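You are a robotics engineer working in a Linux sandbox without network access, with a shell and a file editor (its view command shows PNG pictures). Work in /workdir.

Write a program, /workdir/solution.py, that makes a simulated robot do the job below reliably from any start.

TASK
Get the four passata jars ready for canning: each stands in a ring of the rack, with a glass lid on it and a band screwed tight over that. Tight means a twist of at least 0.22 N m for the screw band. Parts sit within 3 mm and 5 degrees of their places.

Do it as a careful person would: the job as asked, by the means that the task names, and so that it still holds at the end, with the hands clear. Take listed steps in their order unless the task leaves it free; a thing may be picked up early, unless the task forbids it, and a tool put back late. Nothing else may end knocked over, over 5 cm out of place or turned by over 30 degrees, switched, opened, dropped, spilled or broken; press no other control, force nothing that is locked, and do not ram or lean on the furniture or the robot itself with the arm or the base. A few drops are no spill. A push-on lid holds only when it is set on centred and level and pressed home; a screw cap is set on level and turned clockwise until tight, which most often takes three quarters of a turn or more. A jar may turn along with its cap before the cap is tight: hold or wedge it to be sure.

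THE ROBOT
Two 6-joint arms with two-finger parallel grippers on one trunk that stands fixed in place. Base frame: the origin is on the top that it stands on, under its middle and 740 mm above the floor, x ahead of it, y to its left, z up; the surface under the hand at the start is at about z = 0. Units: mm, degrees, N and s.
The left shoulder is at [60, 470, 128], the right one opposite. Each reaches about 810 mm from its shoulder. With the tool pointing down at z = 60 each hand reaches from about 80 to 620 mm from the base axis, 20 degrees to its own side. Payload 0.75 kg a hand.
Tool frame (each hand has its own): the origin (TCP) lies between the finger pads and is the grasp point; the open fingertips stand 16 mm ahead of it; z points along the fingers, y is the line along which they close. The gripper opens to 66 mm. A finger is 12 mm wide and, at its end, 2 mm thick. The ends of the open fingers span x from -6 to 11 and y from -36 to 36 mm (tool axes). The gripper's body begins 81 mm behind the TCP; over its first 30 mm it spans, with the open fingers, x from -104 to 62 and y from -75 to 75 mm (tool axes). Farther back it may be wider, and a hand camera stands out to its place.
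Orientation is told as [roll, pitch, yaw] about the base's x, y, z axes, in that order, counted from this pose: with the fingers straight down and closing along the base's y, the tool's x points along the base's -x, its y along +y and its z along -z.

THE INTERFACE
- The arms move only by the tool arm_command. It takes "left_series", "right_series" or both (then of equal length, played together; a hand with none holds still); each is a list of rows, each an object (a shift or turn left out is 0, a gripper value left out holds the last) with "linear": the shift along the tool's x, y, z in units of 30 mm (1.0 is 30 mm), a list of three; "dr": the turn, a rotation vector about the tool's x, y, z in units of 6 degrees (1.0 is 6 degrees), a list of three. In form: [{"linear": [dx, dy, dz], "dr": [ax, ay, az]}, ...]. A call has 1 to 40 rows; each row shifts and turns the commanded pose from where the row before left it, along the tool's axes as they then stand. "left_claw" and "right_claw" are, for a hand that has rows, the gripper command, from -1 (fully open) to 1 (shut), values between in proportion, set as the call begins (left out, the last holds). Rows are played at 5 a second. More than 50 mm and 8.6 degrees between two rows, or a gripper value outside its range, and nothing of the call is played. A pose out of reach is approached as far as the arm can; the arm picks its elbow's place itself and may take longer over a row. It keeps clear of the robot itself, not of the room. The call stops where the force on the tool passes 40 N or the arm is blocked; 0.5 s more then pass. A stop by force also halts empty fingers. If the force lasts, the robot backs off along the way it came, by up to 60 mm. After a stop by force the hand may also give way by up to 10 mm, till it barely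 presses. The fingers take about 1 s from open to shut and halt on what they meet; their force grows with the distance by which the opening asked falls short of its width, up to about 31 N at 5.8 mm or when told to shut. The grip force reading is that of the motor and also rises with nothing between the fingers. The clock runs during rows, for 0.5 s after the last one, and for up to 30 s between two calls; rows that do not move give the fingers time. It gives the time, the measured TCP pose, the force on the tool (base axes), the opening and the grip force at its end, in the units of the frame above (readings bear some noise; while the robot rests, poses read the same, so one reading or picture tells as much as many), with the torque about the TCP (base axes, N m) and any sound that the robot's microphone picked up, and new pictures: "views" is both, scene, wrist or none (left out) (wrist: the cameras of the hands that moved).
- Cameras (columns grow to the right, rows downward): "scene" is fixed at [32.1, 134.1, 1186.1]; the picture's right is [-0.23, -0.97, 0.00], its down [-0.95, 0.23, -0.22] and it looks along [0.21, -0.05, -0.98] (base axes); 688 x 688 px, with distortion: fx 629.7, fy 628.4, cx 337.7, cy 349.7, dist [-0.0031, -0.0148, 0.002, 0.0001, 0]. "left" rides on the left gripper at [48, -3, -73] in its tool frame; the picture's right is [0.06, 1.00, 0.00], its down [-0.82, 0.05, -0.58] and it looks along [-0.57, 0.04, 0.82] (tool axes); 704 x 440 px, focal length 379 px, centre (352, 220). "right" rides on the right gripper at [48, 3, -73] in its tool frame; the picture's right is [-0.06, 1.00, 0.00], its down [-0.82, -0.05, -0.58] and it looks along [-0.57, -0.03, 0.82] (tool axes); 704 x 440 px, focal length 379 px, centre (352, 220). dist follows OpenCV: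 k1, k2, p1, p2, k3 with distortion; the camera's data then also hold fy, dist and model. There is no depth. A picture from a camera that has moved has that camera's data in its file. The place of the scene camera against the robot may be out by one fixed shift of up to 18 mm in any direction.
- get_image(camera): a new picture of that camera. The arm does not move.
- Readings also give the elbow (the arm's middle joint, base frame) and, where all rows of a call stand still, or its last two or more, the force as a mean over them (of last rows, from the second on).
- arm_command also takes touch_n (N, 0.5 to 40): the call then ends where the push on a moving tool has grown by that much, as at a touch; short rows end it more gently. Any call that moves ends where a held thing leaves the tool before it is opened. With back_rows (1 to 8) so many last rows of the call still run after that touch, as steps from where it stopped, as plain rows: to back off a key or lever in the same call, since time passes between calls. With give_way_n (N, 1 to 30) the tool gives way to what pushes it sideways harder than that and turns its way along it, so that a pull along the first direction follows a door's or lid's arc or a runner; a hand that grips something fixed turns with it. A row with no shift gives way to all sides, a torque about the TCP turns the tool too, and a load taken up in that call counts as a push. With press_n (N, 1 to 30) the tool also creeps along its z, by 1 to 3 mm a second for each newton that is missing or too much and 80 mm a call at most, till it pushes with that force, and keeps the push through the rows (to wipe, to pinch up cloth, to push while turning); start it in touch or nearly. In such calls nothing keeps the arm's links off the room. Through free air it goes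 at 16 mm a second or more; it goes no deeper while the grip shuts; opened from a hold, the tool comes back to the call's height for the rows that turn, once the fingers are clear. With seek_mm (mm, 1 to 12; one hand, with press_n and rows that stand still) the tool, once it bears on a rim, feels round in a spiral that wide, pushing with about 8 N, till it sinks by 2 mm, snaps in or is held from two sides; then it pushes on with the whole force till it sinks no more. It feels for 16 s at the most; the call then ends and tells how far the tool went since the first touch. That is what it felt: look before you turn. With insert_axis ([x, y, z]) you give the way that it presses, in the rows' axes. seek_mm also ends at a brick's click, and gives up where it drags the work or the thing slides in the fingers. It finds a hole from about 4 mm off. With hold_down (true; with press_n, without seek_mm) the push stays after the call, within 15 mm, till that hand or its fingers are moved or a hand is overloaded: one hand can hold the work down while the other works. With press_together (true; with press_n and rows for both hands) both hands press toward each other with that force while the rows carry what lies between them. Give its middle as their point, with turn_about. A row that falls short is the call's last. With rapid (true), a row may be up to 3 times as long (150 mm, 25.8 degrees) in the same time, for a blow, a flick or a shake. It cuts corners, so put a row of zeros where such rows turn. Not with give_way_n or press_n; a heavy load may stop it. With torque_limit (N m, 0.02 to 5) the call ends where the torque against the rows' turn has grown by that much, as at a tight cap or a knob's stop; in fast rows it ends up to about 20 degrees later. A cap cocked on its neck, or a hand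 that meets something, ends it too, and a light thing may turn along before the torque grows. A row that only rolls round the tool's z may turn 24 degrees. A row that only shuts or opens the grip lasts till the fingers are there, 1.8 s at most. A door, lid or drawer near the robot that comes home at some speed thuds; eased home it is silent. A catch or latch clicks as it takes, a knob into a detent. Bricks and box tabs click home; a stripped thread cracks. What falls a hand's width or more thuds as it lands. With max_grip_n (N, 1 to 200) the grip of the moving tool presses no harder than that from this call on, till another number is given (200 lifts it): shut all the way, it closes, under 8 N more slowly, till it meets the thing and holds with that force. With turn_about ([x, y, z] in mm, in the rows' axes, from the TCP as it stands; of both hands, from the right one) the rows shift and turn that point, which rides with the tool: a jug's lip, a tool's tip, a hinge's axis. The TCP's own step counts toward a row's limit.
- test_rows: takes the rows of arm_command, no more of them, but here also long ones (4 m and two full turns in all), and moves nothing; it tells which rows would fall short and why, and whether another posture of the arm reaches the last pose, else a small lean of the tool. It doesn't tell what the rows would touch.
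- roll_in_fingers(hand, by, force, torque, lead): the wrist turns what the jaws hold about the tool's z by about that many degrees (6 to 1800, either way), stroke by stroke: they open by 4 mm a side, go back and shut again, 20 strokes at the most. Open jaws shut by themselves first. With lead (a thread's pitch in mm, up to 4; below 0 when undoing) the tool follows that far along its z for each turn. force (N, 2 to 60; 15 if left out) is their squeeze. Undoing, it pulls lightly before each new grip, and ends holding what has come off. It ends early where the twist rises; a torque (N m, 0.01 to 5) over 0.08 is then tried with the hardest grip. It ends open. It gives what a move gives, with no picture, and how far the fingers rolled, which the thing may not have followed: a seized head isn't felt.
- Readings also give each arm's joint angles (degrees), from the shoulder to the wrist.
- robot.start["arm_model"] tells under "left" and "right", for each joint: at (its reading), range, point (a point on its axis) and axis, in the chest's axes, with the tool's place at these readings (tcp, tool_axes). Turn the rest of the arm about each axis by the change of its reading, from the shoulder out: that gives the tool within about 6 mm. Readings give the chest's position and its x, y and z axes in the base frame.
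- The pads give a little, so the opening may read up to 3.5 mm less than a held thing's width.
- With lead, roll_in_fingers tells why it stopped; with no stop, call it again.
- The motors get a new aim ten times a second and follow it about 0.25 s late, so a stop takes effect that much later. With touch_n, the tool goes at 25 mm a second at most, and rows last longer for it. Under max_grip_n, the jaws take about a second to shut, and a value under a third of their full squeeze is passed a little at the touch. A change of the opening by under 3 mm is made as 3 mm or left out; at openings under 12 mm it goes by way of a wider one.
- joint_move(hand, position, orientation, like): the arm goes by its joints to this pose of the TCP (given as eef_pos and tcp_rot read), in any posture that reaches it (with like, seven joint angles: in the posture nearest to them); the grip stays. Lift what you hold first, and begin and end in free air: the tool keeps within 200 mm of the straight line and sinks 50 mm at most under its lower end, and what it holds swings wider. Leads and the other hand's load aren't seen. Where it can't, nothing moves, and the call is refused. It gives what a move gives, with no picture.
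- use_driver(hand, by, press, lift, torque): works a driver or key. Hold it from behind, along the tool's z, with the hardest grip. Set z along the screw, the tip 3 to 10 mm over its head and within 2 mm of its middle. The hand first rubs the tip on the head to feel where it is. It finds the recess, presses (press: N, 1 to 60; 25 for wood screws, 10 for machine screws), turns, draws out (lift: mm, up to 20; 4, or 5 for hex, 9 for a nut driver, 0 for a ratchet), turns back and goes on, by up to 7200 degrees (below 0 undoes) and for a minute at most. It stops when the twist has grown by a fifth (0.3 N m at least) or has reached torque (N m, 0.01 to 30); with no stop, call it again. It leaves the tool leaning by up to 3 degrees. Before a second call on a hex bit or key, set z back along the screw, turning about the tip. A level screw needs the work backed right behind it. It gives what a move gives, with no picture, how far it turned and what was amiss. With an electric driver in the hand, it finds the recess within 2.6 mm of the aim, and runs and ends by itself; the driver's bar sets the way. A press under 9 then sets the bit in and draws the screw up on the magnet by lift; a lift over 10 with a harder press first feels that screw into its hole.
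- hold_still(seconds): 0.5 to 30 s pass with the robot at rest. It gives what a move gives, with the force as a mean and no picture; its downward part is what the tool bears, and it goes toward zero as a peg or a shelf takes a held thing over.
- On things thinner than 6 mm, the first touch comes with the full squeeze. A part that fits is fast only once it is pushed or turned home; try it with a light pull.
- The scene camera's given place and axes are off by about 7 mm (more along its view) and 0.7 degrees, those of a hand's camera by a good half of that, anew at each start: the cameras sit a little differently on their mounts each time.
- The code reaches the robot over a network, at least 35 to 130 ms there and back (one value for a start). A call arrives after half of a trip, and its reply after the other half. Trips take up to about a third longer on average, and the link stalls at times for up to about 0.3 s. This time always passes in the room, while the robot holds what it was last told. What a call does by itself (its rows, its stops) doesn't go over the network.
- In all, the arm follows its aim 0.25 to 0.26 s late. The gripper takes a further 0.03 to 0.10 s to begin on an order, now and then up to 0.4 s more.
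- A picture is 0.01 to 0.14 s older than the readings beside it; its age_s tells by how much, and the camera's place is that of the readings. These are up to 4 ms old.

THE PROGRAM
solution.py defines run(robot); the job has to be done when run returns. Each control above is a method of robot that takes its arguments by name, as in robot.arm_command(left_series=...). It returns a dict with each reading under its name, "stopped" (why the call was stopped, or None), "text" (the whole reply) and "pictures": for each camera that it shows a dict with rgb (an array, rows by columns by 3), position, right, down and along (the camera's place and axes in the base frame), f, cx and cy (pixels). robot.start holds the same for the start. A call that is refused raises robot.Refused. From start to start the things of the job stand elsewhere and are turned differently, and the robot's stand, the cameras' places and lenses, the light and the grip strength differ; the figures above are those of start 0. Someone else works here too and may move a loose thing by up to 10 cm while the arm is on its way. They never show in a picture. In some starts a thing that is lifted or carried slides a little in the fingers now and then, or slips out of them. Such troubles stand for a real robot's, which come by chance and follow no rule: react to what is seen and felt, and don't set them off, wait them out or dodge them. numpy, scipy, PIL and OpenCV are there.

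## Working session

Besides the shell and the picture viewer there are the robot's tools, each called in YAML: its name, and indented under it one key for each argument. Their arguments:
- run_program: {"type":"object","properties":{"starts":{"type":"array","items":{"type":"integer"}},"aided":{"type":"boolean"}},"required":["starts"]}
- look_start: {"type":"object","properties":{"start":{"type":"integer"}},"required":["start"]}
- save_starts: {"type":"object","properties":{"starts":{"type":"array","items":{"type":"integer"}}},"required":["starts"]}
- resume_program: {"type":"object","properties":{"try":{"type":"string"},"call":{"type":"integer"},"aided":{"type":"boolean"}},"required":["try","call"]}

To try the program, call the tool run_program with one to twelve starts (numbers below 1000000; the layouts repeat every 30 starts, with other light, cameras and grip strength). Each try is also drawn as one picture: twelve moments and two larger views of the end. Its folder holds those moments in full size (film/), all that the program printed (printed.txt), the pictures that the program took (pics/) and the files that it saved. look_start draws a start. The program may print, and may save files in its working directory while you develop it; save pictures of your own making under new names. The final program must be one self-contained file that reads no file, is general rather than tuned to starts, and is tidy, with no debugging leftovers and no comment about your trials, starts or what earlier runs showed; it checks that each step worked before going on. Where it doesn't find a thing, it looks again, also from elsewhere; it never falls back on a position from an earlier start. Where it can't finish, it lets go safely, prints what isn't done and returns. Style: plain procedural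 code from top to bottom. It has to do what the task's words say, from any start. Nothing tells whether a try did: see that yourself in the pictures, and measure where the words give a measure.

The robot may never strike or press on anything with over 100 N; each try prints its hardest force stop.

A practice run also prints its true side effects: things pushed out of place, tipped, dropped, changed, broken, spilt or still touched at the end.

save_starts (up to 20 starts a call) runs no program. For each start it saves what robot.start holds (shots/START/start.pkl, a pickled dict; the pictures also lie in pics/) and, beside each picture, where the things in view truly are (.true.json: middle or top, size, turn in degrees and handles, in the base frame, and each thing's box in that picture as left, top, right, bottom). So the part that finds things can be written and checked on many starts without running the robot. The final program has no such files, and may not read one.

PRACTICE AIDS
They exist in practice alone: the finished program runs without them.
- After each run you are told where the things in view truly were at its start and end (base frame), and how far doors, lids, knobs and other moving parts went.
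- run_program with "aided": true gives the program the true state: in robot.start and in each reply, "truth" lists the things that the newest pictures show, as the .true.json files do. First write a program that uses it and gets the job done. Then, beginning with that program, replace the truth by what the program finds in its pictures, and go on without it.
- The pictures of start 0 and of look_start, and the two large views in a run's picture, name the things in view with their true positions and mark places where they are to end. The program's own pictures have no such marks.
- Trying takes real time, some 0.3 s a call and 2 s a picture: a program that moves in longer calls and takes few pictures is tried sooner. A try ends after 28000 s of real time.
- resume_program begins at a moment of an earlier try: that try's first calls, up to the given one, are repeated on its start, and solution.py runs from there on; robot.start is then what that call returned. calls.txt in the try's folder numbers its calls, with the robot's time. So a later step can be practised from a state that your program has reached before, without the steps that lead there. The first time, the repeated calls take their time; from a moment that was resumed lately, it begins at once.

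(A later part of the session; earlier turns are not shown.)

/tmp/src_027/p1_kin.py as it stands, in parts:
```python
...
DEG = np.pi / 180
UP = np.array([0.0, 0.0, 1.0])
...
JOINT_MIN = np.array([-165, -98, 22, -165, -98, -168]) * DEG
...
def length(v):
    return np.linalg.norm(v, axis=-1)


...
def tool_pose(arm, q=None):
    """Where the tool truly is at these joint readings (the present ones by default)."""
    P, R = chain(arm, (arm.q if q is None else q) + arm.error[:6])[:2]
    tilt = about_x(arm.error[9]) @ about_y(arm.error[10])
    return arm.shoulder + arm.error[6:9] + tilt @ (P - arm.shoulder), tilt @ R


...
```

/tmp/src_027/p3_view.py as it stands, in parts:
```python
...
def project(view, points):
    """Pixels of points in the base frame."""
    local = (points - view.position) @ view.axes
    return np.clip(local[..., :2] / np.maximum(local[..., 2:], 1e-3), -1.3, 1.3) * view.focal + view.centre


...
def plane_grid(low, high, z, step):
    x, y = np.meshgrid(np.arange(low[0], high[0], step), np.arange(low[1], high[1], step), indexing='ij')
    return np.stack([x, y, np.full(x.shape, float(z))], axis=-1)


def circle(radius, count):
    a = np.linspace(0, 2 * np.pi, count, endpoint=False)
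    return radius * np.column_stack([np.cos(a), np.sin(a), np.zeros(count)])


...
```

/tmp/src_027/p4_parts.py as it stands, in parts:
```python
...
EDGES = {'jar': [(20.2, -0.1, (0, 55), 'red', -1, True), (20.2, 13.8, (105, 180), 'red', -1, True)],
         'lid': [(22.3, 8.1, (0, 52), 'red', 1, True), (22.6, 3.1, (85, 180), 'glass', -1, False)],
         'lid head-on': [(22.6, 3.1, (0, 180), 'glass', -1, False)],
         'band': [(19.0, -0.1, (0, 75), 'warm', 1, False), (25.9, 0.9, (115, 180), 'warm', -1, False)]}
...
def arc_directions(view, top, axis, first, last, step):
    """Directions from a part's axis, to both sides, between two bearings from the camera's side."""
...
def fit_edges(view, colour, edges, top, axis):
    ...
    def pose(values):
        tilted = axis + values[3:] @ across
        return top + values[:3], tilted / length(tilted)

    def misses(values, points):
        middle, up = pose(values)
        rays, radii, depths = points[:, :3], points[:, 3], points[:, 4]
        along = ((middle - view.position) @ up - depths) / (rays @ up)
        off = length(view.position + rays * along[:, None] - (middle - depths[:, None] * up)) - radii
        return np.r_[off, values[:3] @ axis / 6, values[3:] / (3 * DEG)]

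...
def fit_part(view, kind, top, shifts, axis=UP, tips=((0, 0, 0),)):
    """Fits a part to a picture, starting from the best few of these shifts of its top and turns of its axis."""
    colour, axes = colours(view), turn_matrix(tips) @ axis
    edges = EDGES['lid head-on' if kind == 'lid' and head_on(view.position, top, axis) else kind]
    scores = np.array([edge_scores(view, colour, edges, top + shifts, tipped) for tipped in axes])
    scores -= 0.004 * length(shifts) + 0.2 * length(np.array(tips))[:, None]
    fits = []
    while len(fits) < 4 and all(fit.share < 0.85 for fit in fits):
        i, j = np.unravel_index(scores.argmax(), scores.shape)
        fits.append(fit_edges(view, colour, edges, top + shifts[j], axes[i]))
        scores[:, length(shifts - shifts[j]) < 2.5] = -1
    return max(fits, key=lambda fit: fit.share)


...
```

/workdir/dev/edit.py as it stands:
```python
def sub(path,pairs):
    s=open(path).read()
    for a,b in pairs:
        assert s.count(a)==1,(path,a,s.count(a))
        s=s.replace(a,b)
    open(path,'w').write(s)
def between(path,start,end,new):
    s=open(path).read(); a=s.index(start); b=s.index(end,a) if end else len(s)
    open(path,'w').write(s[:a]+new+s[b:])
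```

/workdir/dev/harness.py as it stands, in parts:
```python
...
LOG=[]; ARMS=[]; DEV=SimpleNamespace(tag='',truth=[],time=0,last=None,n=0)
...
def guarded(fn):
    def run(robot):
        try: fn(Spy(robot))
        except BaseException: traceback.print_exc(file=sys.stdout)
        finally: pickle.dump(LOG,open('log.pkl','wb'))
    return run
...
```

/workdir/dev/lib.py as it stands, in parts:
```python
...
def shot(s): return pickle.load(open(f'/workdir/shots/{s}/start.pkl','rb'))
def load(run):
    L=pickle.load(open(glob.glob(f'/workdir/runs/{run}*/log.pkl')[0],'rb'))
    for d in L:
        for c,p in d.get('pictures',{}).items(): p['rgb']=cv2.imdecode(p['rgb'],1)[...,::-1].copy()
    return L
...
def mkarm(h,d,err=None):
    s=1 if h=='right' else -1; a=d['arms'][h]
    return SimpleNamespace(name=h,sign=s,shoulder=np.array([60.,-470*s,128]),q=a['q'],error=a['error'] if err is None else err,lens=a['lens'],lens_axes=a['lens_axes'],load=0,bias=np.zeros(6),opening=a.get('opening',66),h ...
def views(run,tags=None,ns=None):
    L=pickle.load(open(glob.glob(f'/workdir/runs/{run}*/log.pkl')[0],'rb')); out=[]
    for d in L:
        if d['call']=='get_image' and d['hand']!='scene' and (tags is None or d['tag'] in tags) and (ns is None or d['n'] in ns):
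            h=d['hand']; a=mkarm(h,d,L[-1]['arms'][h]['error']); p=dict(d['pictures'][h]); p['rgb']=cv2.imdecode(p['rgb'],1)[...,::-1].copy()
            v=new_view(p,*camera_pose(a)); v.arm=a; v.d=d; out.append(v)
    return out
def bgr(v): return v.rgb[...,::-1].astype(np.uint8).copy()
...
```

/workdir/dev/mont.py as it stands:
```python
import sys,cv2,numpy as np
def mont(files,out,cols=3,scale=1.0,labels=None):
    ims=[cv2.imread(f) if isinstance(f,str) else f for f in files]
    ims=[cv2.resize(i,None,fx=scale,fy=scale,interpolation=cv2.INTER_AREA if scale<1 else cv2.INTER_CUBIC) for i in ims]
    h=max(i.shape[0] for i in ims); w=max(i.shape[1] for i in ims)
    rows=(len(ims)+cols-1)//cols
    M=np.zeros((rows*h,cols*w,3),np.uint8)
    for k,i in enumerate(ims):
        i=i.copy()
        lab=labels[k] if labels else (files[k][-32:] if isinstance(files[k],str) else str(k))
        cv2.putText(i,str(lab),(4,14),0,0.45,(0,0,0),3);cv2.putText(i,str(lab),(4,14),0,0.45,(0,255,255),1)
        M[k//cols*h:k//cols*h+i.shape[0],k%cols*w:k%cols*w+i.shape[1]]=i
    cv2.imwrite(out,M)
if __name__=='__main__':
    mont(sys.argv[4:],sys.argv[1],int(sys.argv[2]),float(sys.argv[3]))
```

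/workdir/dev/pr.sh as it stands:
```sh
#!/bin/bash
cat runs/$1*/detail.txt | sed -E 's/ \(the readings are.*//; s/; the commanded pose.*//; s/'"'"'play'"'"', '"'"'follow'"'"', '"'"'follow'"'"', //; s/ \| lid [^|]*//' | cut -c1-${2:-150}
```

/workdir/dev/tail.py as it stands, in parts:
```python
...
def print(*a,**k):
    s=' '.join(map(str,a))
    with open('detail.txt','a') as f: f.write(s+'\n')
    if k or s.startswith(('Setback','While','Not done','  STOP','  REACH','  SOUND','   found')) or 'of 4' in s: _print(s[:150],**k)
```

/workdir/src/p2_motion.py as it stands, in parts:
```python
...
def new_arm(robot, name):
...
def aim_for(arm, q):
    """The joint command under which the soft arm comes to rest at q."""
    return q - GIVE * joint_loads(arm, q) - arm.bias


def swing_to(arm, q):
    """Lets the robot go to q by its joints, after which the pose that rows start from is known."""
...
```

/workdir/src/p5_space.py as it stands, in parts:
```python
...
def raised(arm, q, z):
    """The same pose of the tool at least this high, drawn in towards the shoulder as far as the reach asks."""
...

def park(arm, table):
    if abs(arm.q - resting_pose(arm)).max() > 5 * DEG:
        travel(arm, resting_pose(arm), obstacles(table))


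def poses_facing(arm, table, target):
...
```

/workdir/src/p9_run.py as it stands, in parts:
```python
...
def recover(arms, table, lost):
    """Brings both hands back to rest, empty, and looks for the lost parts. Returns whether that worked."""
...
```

View /tmp/m.png

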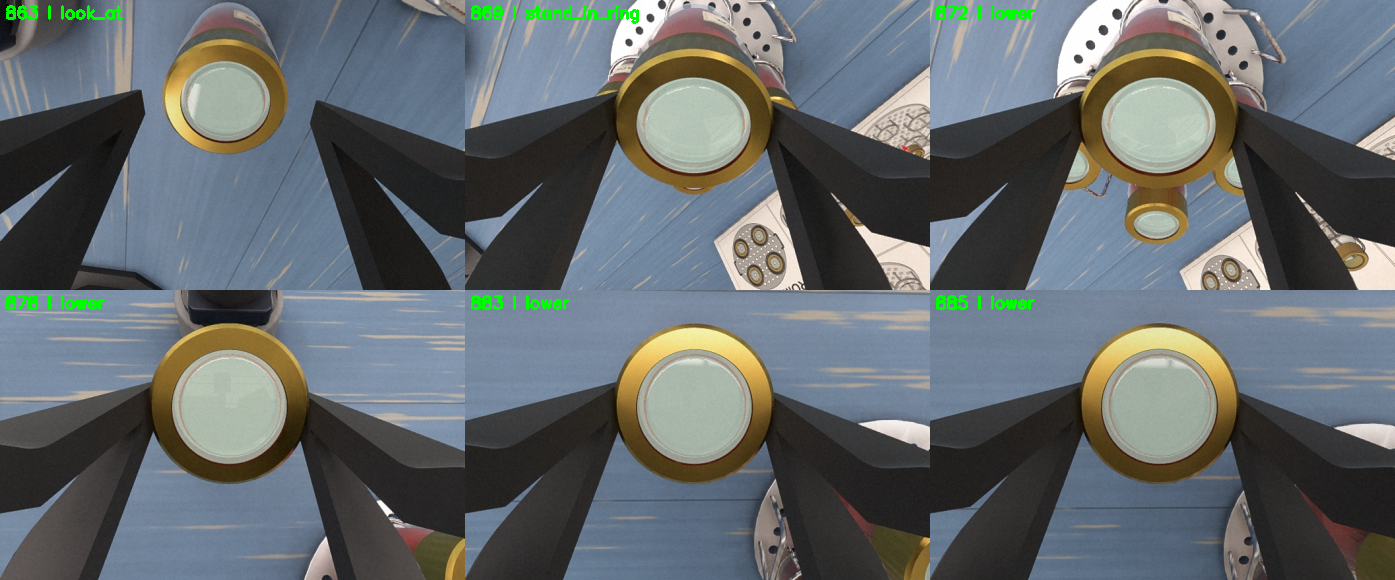

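```bash
cd /workdir; grep -h "   hold" runs/02[157]*/detail.txt | awk '{a=$NF; if (a+0>8||a+0<-8) print}' ; grep -c "hold unsure" runs/02[57]*/detail.txt | tr '\n' ' '; cat > /tmp/t6.py <<'E'
import sys; sys.path.insert(0,'dev')
import lib
from lib import *
v=views('027_start53',ns=[872])[0]
P,R=tool_pose(v.arm)
fe=lib.fit_edges
def spy(view,colour,edges,top,axis):
    f=fe(view,colour,edges,top,axis); print('start',R.T@(top-P),(R.T@axis)[0]/DEG,'->',R.T@(f.top-P),np.arcsin((R.T@f.axis)[:2])/DEG,f.share); return f
lib.fit_edges=spy
slides = plane_grid((-6, -2), (6.5, 14.5), 0, 1).reshape(-1, 3) @ R.T[[0, 2, 1]]
tips = np.outer(np.arange(-32, 33, 4) * DEG, R[:, 1])
g=v.d['htop']-[6.8,-.1,0]
f=lib.fit_part(v,'band',P+R@g,slides,UP,tips)
im=bgr(v)
for top,ax,c in((f.top,f.axis,(0,0,255)),(P+R@g,UP,(0,255,0))):
    for r,dp,b,*_ in EDGES['band']:
        for p in project(v,top-dp*ax+arc_directions(v,top,ax,*b,6)*r): cv2.circle(im,tuple(int(x) for x in p),1,c,-1)
cv2.imwrite('/tmp/m.png',cv2.resize(im[30:320,200:500],None,fx=2.5,fy=2.5))
E
python3 /tmp/t6.py
```

```text
   hold 534 jar [0.0, 0.0, -2.5] -9.9
   hold 557 band [-4.7, 0.6, 0.4] -15.9
   hold 726 lid [0.3, -0.1, 0.7] 14.6
   hold 734 lid [-3.1, -0.1, -0.6] -35.7
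   hold 578 band [-4.3, 0.4, 0.1] -16.1
   hold 368 band [-3.9, -0.2, 0.2] -15.9
   hold 179 band [-2.4, -0.1, 0.2] -8.8
   hold 872 band [6.8, -0.1, 0.0] 46.5
   hold 878 band [-3.0, 0.4, 1.5] -24.5
   hold 375 band [-3.0, -0.1, -0.5] -13.7
runs/025_start30/detail.txt:0 runs/025_start31/detail.txt:1 runs/025_start32/detail.txt:0 runs/025_start33/detail.txt:0 runs/025_start34/detail.txt:0 runs/025_start35/detail.txt:0 runs/025_start36/detail.txt:0 runs/025_start38/detail.txt:0 runs/025_start40/detail.txt:0 runs/025_start41/detail.txt:0 runs/025_start43/detail.txt:0 runs/025_start44/detail.txt:0 runs/027_start39/detail.txt:0 runs/027_start46/detail.txt:0 runs/027_start48/detail.txt:2 runs/027_start51/detail.txt:0 runs/027_start52/detail.txt:0 runs/027_start53/detail.txt:4 runs/027_start54/detail.txt:0 runs/027_start55/detail.txt:0 runs/027_start56/detail.txt:0 runs/027_start57/detail.txt:0 runs/027_start58/detail.txt:0 runs/027_start59/detail.txt:0 start [ 1.83 -0.02 -0.32] -0.13392236242512265 -> [ 2.72  0.07 -1.46] [0.49 0.24] 0.8142857142857143
start [ 3.83 -0.02 -2.32] -0.13392236242512265 -> [ 2.76  0.07 -1.55] [0.36 0.21] 0.8142857142857143
start [ 0.83 -0.02  3.68] 7.841390366750136 -> [ 2.63  0.08 -1.25] [0.81 0.37] 0.8285714285714286
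start [ 3.83 -0.02  4.68] 30.248481328637702 -> [ 9.6  -0.12 -1.28] [53.72 -1.32] 0.9142857142857143
```

View /tmp/m.png

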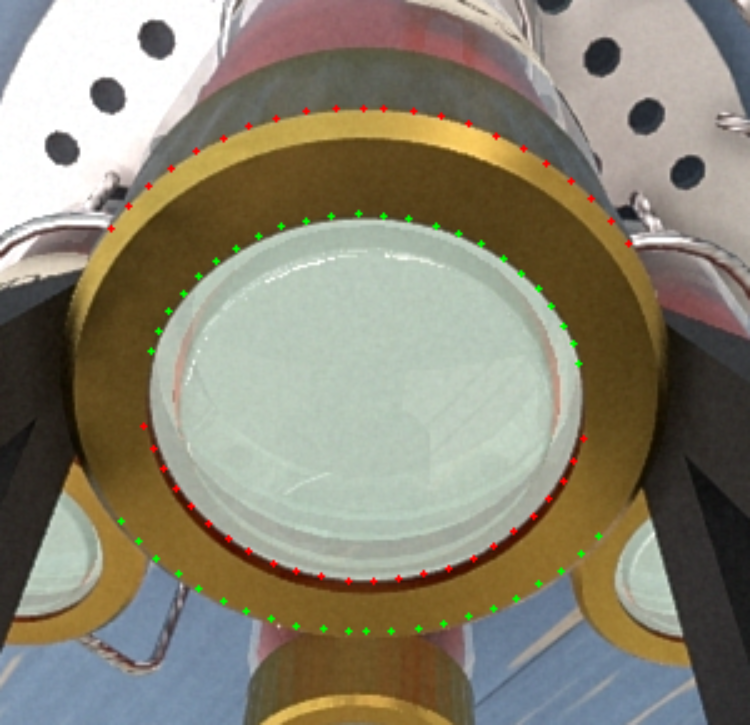

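```bash
cd /workdir; cat > /tmp/e.py <<'E'
import sys; sys.path.insert(0,'dev')
from edit import *
sub('src/p4_parts.py',[("""    middle, up = pose(values)
    return SimpleNamespace(top=middle, axis=up, share=np.sum(abs(misses(values, clear)[:-3]) < 0.35) / len(points))
""","""    middle, up = pose(values)
    agreeing = np.sum(abs(misses(values, clear)[:-3]) < 0.35) if length(up - axis) < 15 * DEG else 0
    return SimpleNamespace(top=middle, axis=up, share=agreeing / len(points))
"""),
("""    \"\"\"Fits a part to a picture, starting from the best few of these shifts of its top and turns of its axis.\"\"\"
""","""    \"\"\"Fits a part to a picture, starting from the best few of these shifts of its top and turns of its axis.

    A rim looks alike in two tilts, so the fit nearer to the expected axis is preferred.\"\"\"
"""),
("    return max(fits, key=lambda fit: fit.share)\n","    return max(fits, key=lambda fit: fit.share - 0.3 * length(fit.axis - axis))\n")])
E
python3 /tmp/e.py; python3 /tmp/t6.py; python3 - <<'E'
import sys; sys.path.insert(0,'/workdir/dev')
import lib
from lib import *
for s in range(30):
    st=shot(s); print(s,[(st[h+'_joint angles'][3],st[h+'_joint angles'][5]) for h in('left','right') if st[h+'_joint angles'][3]<35 or st[h+'_joint angles'][5]>113],end=' ')
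print()
L=pickle.load(open(glob.glob('/workdir/runs/027_start52*/log.pkl')[0],'rb'))
a=mkarm('left',L[2]); table=SimpleNamespace(surveys=0)
def mv(arm,path):
    for q in path[::2]: print(q/DEG,aim_for(arm,q)[2]/DEG,tool_pose(arm,q)[0])
lib.move=mv
lib.park(a,table)
E
```

```text
start [ 1.83 -0.02 -0.32] -0.13392236242512265 -> [ 2.72  0.07 -1.46] [0.49 0.24] 0.8142857142857143
start [ 3.83 -0.02 -2.32] -0.13392236242512265 -> [ 2.76  0.07 -1.55] [0.36 0.21] 0.8142857142857143
start [ 0.83 -0.02  3.68] 7.841390366750136 -> [ 2.63  0.08 -1.25] [0.81 0.37] 0.8285714285714286
start [ 3.83 -0.02  4.68] 30.248481328637702 -> [ 9.6  -0.12 -1.28] [53.72 -1.32] 0.0
0 [] 1 [] 2 [] 3 [] 4 [] 5 [] 6 [] 7 [] 8 [] 9 [] 10 [] 11 [] 12 [(32.5, 108.8)] 13 [] 14 [] 15 [] 16 [] 17 [] 18 [] 19 [] 20 [] 21 [] 22 [] 23 [] 24 [] 25 [] 26 [(25.4, 112.1)] 27 [] 28 [] 29 [] 
[-64.4   53.19  10.3   -0.1  119.05 -63.98] 9.797795789022304 [291.1  -13.02 194.51]
[-61.12  50.02  14.15  -0.1  118.27 -61.33] 13.641308076044805 [315.57   6.08 206.37]
[-55.16  44.26  21.13  -0.09 116.85 -56.53] 20.621332977452692 [355.1   45.56 226.69]
[-47.15  36.52  30.52  -0.08 114.95 -50.08] 30.0002111532582 [396.9  106.4  251.11]
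[-37.73  27.41  41.57  -0.07 112.71 -42.49] 41.04026546369167 [427.74 185.19 274.89]
[-27.52  17.54  53.54  -0.05 110.28 -34.26] 53.00371199877922 [437.95 272.88 293.71]
[-17.15   7.52  65.7   -0.04 107.81 -25.91] 65.15259059725975 [424.92 357.22 304.56]
[ -7.26  -2.04  77.3   -0.03 105.45 -17.93] 76.74872320831432 [393.76 427.4  306.58]
[  1.54 -10.54  87.61  -0.02 103.36 -10.85] 87.0537091755063 [354.45 477.83 301.26]
[  8.6  -17.36  95.89  -0.01 101.68  -5.16] 95.32896301696269 [317.67 508.92 292.09]
[ 13.29 -21.91 101.4   -0.   100.56  -1.37] 100.83579516905675 [291.73 524.74 283.57]
[ 15.   -23.55 103.4    0.   100.16   0.  ] 102.83553256337908 [282.16 529.53 280.  ]
```

```bash
cd /workdir; cat > /tmp/e.py <<'E'
import sys; sys.path.insert(0,'dev')
from edit import *
sub('src/p5_space.py',[("""def park(arm, table):
""","""def park(arm, table):
    \"\"\"Goes to the resting pose. A stretched arm would not follow rows, so it is first drawn in by its joints.\"\"\"
    if arm.q[2] < JOINT_MIN[2]:
        swing_to(arm, raised(arm, arm.q, tool_pose(arm)[0][2] + 20))
""")])
E
python3 /tmp/e.py; cat <<'E' | dev/build.sh dev
def run(robot):
    st=robot.start; st['pictures']={h:robot.get_image(camera=h)['pictures'][h] for h in('left','right')}
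    arms=[new_arm(robot,h) for h in('left','right')]
    recover(arms,SimpleNamespace(surveys=0),[])
    for d in LOG[3:]: print(d['call'],d['left_eef_pos'],d['left_joint angles'])
run=guarded(run)
E
```

```text
(no output)
```

resume_program:
  try: "027_start52"
  call: 1

```text
start 52: the program ran to its end; ended at 13 s after 8 calls; force stops 0; side effects: none; picture: runs/028_start52/film.png
truly, at the start (base frame, mm): canning rack middle [352.0, -47.0, 31.0], turned -83.0 degrees; passata jar middle [293.0, 128.0, 48.0], turned 21.0 degrees; glass lid middle [301.0, -378.0, 8.0], turned -141.0 degrees; passata jar middle [177.0, 320.0, 48.0], turned 63.0 degrees; glass lid middle [380.0, -315.0, 8.0], turned 100.0 degrees; passata jar middle [89.0, 145.0, 48.0], turned 108.0 degrees; glass lid middle [504.0, -486.0, 8.0], turned -6.0 degrees; passata jar middle [394.0, 168.0, 48.0], turned 93.0 degrees; glass lid middle [48.0, -289.0, 8.0], turned -90.0 degrees; screw band middle [392.0, -469.0, 11.0], turned 111.0 degrees; screw band middle [430.0, -239.0, 11.0], turned -163.0 degrees; screw band middle [306.0, -268.0, 11.0], turned 2.0 degrees; screw band middle [231.0, -494.0, 11.0], turned 108.0 degrees; canner load leaflet middle [607.0, -67.0, 133.0], turned -92.0 degrees
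truly, at the end (base frame, mm): canning rack middle [352.0, -47.0, 31.0], turned -83.0 degrees; passata jar middle [293.0, 128.0, 48.0], turned 21.0 degrees; glass lid middle [301.0, -378.0, 8.0], turned -141.0 degrees; passata jar middle [177.0, 320.0, 48.0], turned 63.0 degrees; glass lid middle [380.0, -315.0, 8.0], turned 100.0 degrees; passata jar middle [89.0, 145.0, 48.0], turned 108.0 degrees; glass lid middle [504.0, -486.0, 8.0], turned -6.0 degrees; passata jar middle [394.0, 168.0, 48.0], turned 93.0 degrees; glass lid middle [48.0, -289.0, 8.0], turned -90.0 degrees; screw band middle [392.0, -469.0, 11.0], turned 111.0 degrees; screw band middle [430.0, -239.0, 11.0], turned -163.0 degrees; screw band middle [306.0, -268.0, 11.0], turned 2.0 degrees; screw band middle [231.0, -494.0, 11.0], turned 108.0 degrees; canner pot middle [595.0, 385.0, 80.0], turned -90.0 degrees
arm_command [287.6, -15.4, 192.9] [64.8, 53.6, 0.0, 9.8, 0.1, 119.2, 64.3]
joint_move [281.4, -1.8, 218.1] [64.8, 54.7, 0.0, 2.1, 0.1, 125.8, 64.3]
arm_command [282.3, 528.9, 279.6] [-14.8, -23.7, 0.0, 103.6, 0.0, 99.9, 0.1]
arm_command [282.3, 528.9, 279.6] [-14.8, -23.7, 0.0, 103.6, 0.0, 99.9, 0.1]
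joint_move [282.3, 529.0, 279.6] [-14.8, -23.7, 0.0, 103.6, 0.0, 99.9, 0.1]
arm_command [282.4, 529.0, 279.7] [-14.8, -23.7, 0.0, 103.5, 0.0, 99.9, 0.1]
```

```bash
cd /workdir; cat > /tmp/e.py <<'E'
import sys; sys.path.insert(0,'dev')
from edit import *
sub('src/p5_space.py',[("swing_to(arm, raised(arm, arm.q, tool_pose(arm)[0][2] + 20))","swing_to(arm, arm.q + np.array([0, -34, 46, 0, -12, 0]) * DEG)"),
("so it is first drawn in by its joints.","so its elbow is first bent by a swing."),])
from lib import *
m=shot(0)['arm_model']['left']; print([j['range'] for j in (m['joints'] if 'joints' in m else m)] )
E
python3 /tmp/e.py; cat <<'E' | dev/build.sh dev
def run(robot):
    st=robot.start; st['pictures']={h:robot.get_image(camera=h)['pictures'][h] for h in('left','right')}
    arms=[new_arm(robot,h) for h in('left','right')]
    recover(arms,SimpleNamespace(surveys=0),[])
    for d in LOG[3:]: print(d['call'],d['left_eef_pos'],d['left_joint angles'])
run=guarded(run)
E
```

```text
Traceback (most recent call last):
  File "/tmp/e.py", line 6, in <module>
    m=shot(0)['arm_model']['left']; print([j['range'] for j in (m['joints'] if 'joints' in m else m)] )
                                           ~^^^^^^^^^
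TypeError: string indices must be integers, not 'str'
```

resume_program:
  try: "027_start52"
  call: 1

```text
start 52: the program ran to its end; ended at 14 s after 8 calls; force stops 0; side effects: none; picture: runs/029_start52/film.png
truly, at the start (base frame, mm): canning rack middle [352.0, -47.0, 31.0], turned -83.0 degrees; passata jar middle [293.0, 128.0, 48.0], turned 21.0 degrees; glass lid middle [301.0, -378.0, 8.0], turned -141.0 degrees; passata jar middle [177.0, 320.0, 48.0], turned 63.0 degrees; glass lid middle [380.0, -315.0, 8.0], turned 100.0 degrees; passata jar middle [89.0, 145.0, 48.0], turned 108.0 degrees; glass lid middle [504.0, -486.0, 8.0], turned -6.0 degrees; passata jar middle [394.0, 168.0, 48.0], turned 93.0 degrees; glass lid middle [48.0, -289.0, 8.0], turned -90.0 degrees; screw band middle [392.0, -469.0, 11.0], turned 111.0 degrees; screw band middle [430.0, -239.0, 11.0], turned -163.0 degrees; screw band middle [306.0, -268.0, 11.0], turned 2.0 degrees; screw band middle [231.0, -494.0, 11.0], turned 108.0 degrees; canner load leaflet middle [607.0, -67.0, 133.0], turned -92.0 degrees
truly, at the end (base frame, mm): canning rack middle [352.0, -47.0, 31.0], turned -83.0 degrees; passata jar middle [293.0, 128.0, 48.0], turned 21.0 degrees; glass lid middle [301.0, -378.0, 8.0], turned -141.0 degrees; passata jar middle [177.0, 320.0, 48.0], turned 63.0 degrees; glass lid middle [380.0, -315.0, 8.0], turned 100.0 degrees; passata jar middle [89.0, 145.0, 48.0], turned 108.0 degrees; glass lid middle [504.0, -486.0, 8.0], turned -6.0 degrees; passata jar middle [394.0, 168.0, 48.0], turned 93.0 degrees; glass lid middle [48.0, -289.0, 8.0], turned -90.0 degrees; screw band middle [392.0, -469.0, 11.0], turned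 111.0 degrees; screw band middle [430.0, -239.0, 11.0], turned -163.0 degrees; screw band middle [306.0, -268.0, 11.0], turned 2.0 degrees; screw band middle [231.0, -494.0, 11.0], turned 108.0 degrees; canner pot middle [595.0, 385.0, 80.0], turned -90.0 degrees
arm_command [287.6, -15.4, 192.9] [64.8, 53.6, 0.0, 9.8, 0.1, 119.2, 64.3]
joint_move [279.0, 4.1, 235.3] [64.8, 52.8, 0.0, 1.9, 0.2, 126.8, 64.3]
arm_command [283.1, 529.2, 280.3] [-14.8, -23.4, 0.0, 103.2, -0.1, 100.1, -0.1]
arm_command [283.1, 529.2, 280.2] [-14.8, -23.4, 0.0, 103.3, -0.1, 100.1, -0.1]
joint_move [283.1, 529.2, 280.2] [-14.8, -23.4, 0.0, 103.3, -0.1, 100.1, -0.1]
arm_command [283.0, 529.2, 280.0] [-14.8, -23.4, 0.0, 103.3, -0.1, 100.1, -0.1]
```

```bash
cd /workdir; python3 - <<'E'
import sys; sys.path.insert(0,'dev')
from lib import *
L=pickle.load(open(glob.glob('runs/029_start52*/log.pkl')[0],'rb'))
for d in L[3:6]: print(d['call'],d['kw'],d['time'],'\n'.join(l for l in d['text'].split('\n') if not l.startswith(('left_','right_','chest'))))
m=shot(0)['arm_model']['left']; print(str(m)[:900])
E
```

```text
arm_command {'left_claw': -1.0, 'max_grip_n': 200} 2.5 time: 2.5
left joints allow a turn about the tool's z of: [240.0, -110.0]
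joint_move {'hand': 'left', 'position': [245.54776614131794, 74.58257106711108, 276.8759222027037], 'orientation': [0.9364866667701041, 0.49804251827161455, -0.5176996797738175], 'like': [64.84221440139994, 18.631743832279682, 0.0, 55.24934379588323, 0.04507553847644331, 107.17870790949074, 64.33335931335147]} 4.2 time: 4.2
arm_command {} 10.0 time: 10.0
left joints allow a turn about the tool's z of: [170.0, -170.0]
{'at': [27.84, 9.65, 0.0, 80.84, 0.04, 90.76, 27.62], 'range': [[-175.0, 175.0], [-104.0, 70.0], [0.0, 0.0], [2.0, 178.0], [-175.0, 175.0], [-105.0, 126.0], [-175.0, 175.0]], 'point': [[60.0, 470.0, -48.0], [60.0, 470.0, 0.0], [60.0, 470.0, 0.0], [156.4, 419.1, 285.8], [333.2, 325.7, 284.1], [421.6, 279.0, 283.2], [419.6, 280.0, 178.5]], 'axis': [[0.0, 0.0, -1.0], [0.467, 0.8842, 0.0], [0.0, 0.0, 0.0], [0.467, 0.8842, 0.0], [-0.8842, 0.467, 0.0085], [0.467, 0.8843, -0.0007], [0.0196, -0.0096, 0.9998]], 'slides': [False, False, False, False, False, False, False], 'tcp': [417.8, 280.9, 83.5], 'tool_axes': [[-0.9998, 0.0029, 0.0188], [0.0031, 1.0, 0.0095], [-0.0188, 0.0096, -0.9998]]}
```

```bash
cd /workdir; cat > /tmp/e.py <<'E'
import sys; sys.path.insert(0,'dev')
from edit import *
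between('src/p5_space.py','def park(arm','    if abs(arm.q - resting_pose','def park(arm, table):\n')
E
python3 /tmp/e.py; grep -n -A4 "^def park" src/p5_space.py; for r in 48 53; do dev/pr.sh 027_start$r 120 | grep -n -B2 -A2 "unsure"; done; dev/pr.sh 027_start52 140 | sed -n 1,30p; grep -h "measure" runs/027*/detail.txt | awk '{print $3,$4,$NF}' | sort | uniq -c | awk '$4+0<0.72 || $4=="None"'
```

```text
125:def park(arm, table):
126-    if abs(arm.q - resting_pose(arm)).max() > 5 * DEG:
127-        travel(arm, resting_pose(arm), obstacles(table))
128-
129-
11-   hold 179 band [-2.1, 0.4, -0.1] -6.6
12-   lower 179 band over 2.9 lean 5.2 off [-3.9, 0.6] Fz 3.9
13:   hold unsure 182 band
14-   measure 182 lid lidded [159.3, -5.4, 103.4] ([0.1, 0.1], 0.78)
15:   hold unsure 194 band
16-   lower 194 band over 1.1 lean 0.4 off [-1.1, 0.0] Fz 5.4
17-t 415.7 call 200 banded [156.6, -3.6, 109.1]
10-   hold 179 band [-2.4, -0.1, 0.2] -8.8
11-   lower 179 band over -2.6 lean 8.7 off [-4.7, 0.2] Fz 3.3
12:   hold unsure 182 band
13:   hold unsure 185 band
14:   hold unsure 190 band
15:   hold unsure 192 band
16-   lower 192 band over -3.3 lean 0.8 off [-2.4, 0.8] Fz 1.5
17-t 411.6 call 198 banded [157.5, 1.0, 108.9]
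  STOP t 8.3 call 3 ['move', 'travel', 'park'] stopped in row 26 (left hand): the arm was blocked
While clearing the hands: the left arm was stopped: stopped in row 26 (left hand): the arm was blocked
t 258.7 j4.8 j3.9 j3.7 j2.2 l8.6 l7.5 l6.3 l1.9 b6.7 b6.5 b6.4 b2.6 105
   take l jar lean -0 gap 46.8
  STOP t 279.1 call 124 ['move', 'travel', 'go_to'] stopped in row 6 (left hand): the held thing left the tool
Setback: the left arm was stopped: stopped in row 6 (left hand): the held thing left the tool
   found again jar [208.7, 129.8, 28.0] lying True t 307.6 
   hold 144 jar [-4.7, 0.3, -0.6] 0.1
   found standing [122.0, 129.0, 96.3] 
t 343.8 call 150 open [122.0, 129.0, 96.3]
   take l jar lean -0 gap 46.3
   lower 169 jar over 0.5 lean 0.6 off [-1.9, 0.1] Fz 0.5
t 386.1 call 173 placed [160.5, -6.8, 95.0]
   take r lid lean -0 gap 44.3
   lower 193 lid over 0.6 lean 0.3 off [-1.2, 0.5] Fz 0.5
t 435.4 call 199 lidded [158.9, -5.5, 103.0]
   take r band lean -0 gap 52.7
   lower 217 band over -0.2 lean 0.3 off [-0.1, -0.1] Fz 4.0
t 476.2 call 223 banded [158.6, -5.8, 108.0]
t 588.9 call 264 screwed [157.1, -12.6, 101.8]
   twist True [(0.4, -0.4), (0.47, -0.45)] 2 52.6
   lower 301 band over -0.9 lean 1.1 off [2.7, 0.5] Fz 5.2
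t 674.8 call 305 tight [159.5, -11.2, 103.0]
  STOP t 701.8 call 315 ['move', 'lift', 'g'] stopped in row 7 (left hand): the held thing left the tool
Setback: the left arm was stopped: stopped in row 7 (left hand): the held thing left the tool
   found again band [160.4, -11.1, 103.0] False True t 736.3 
   take l band lean 16 gap 51.5
   lower 354 band over 0.1 lean 1.1 off [-0.7, 0.9] Fz -1.6
t 794.3 call 360 racked [387.6, 0.6, 108.7]
   take l jar lean 0 gap 46.8
      1 1190.3 call one
      1 279.1 call one
      1 534.4 call one
      1 689.0 call one
      1 701.8 call one
      1 8.3 call one
      3 jar open None
      5 left arm one
      1 lid lidded 0.7)
      1 lid loose None
      1 the hands: one
```

```bash
cd /workdir; cat > /tmp/t6.py <<'E'
import sys; sys.path.insert(0,'dev')
import lib
from lib import *
ims=[]
for run,ns in(('027_start53',[179,182,185,190,192]),('027_start48',[179,182,185,192,194])):
  for v in views(run,ns=ns):
    P,R=tool_pose(v.arm)
    slides = plane_grid((-6, -2), (6.5, 14.5), 0, 1).reshape(-1, 3) @ R.T[[0, 2, 1]]
    tips = np.outer(np.arange(-32, 33, 4) * DEG, R[:, 1])
    f=lib.fit_part(v,'band',P+R@[1.5,0,-2],slides,R@v.d['haxis'],tips)
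    print(v.d['n'],v.d['htop'],R.T@(f.top-P),np.arcsin((R.T@f.axis)[:2])/DEG,'%.2f'%f.share)
    im=bgr(v)
    for r,dp,b,*_ in EDGES['band']:
        for p in project(v,f.top-dp*f.axis+arc_directions(v,f.top,f.axis,*b,10)*r): cv2.circle(im,tuple(int(x) for x in p),1,(0,255,0),-1)
    ims.append(im[20:320,200:500])
while len(ims)%5: ims.append(ims[0]*0)
cv2.imwrite('/tmp/m.png',np.vstack([np.hstack(ims[i:i+5]) for i in range(0,len(ims),5)]))
E
python3 /tmp/t6.py
```

```text
179 [-0.31 -0.16 -3.23] [-0.28 -0.16 -3.27] [-9.16 -1.01] 0.99
182 [-0.31 -0.16 -3.23] [ 1.95  0.35 -6.89] [0.6 1. ] 0.97
185 [-0.31 -0.16 -3.23] [ 1.98  0.31 -6.84] [0.86 0.68] 1.00
190 [-0.31 -0.16 -3.23] [ 2.    0.33 -6.89] [0.8  0.87] 1.00
192 [-0.31 -0.16 -3.23] [ 2.39  0.63 -9.26] [-6.93  1.66] 1.00
179 [-0.4   0.49 -4.9 ] [-0.4   0.48 -4.93] [-6.68  1.68] 0.99
182 [-0.4   0.49 -4.9 ] [-0.29  0.49 -5.16] [-6.93  1.61] 0.96
192 [-0.42  0.49 -4.89] [-0.43  0.49 -4.87] [-6.64  1.72] 0.97
194 [-0.42  0.49 -4.89] [-0.52  0.38 -4.94] [-7.1   1.36] 1.00
```

View /tmp/m.png

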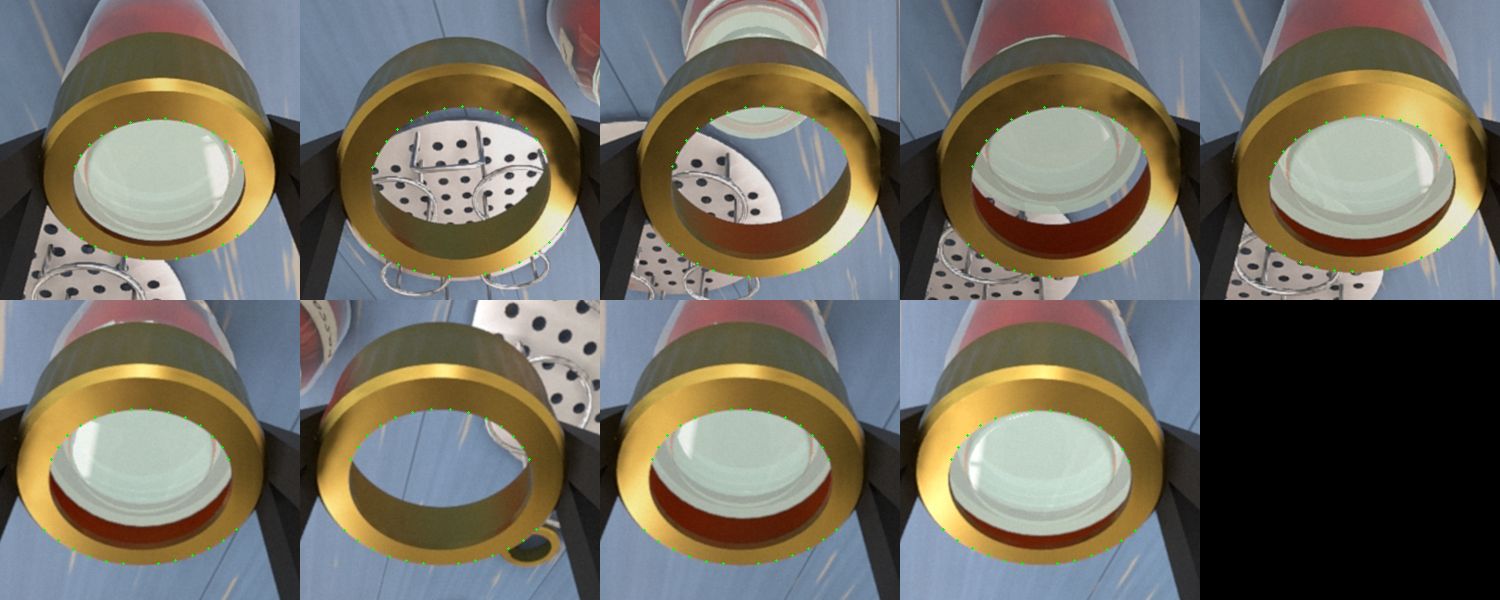

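```bash
cd /workdir; ls; ls src dev; wc -l src/*; cat dev/build.sh
```

```text
__pycache__
dev
pics
runs
shots
solution.py
src
start0
view
dev:
base0.py
bias.py
build.sh
bundle.py
bundle2.py
cal1.pkl
cal1.py
cal2.py
cal3.py
cal4.py
calib.pkl
cont.sh
cover.py
crop2.py
crops.py
data.py
edges.py
edit.py
final.py
g1.py
grid.py
harness.py
hull.npy
hull.py
lay.py
lib.py
mk.sh
mont.py
mot0.py
mover.py
off4.py
parts.pkl
plan.py
polar.py
pr.sh
replay.py
res.py
resume.py
settle.py
show.py
state_021_start45_1172.pkl
state_021_start45_352.pkl
state_025_start30_308.pkl
t1.py
t2.py
t3.py
t4.py
t5.py
t6.py
t7.py
t8.py
t9.py
tail.py
util.py
why.py

src:
p1_kin.py
p2_motion.py
p3_view.py
p4_parts.py
p5_space.py
p6_survey.py
p7_carry.py
p8_job.py
p9_run.py
  140 src/p1_kin.py
  133 src/p2_motion.py
  145 src/p3_view.py
  211 src/p4_parts.py
  228 src/p5_space.py
   62 src/p6_survey.py
  280 src/p7_carry.py
  321 src/p8_job.py
  195 src/p9_run.py
 1715 total
#!/bin/bash
# build.sh            -> clean solution;  build.sh dev < tail -> with harness and tail
cd /workdir; cat src/p*.py > solution.py
if [ "$1" = dev ]; then cat dev/harness.py - >> solution.py; fi
python3 -m py_compile solution.py
```

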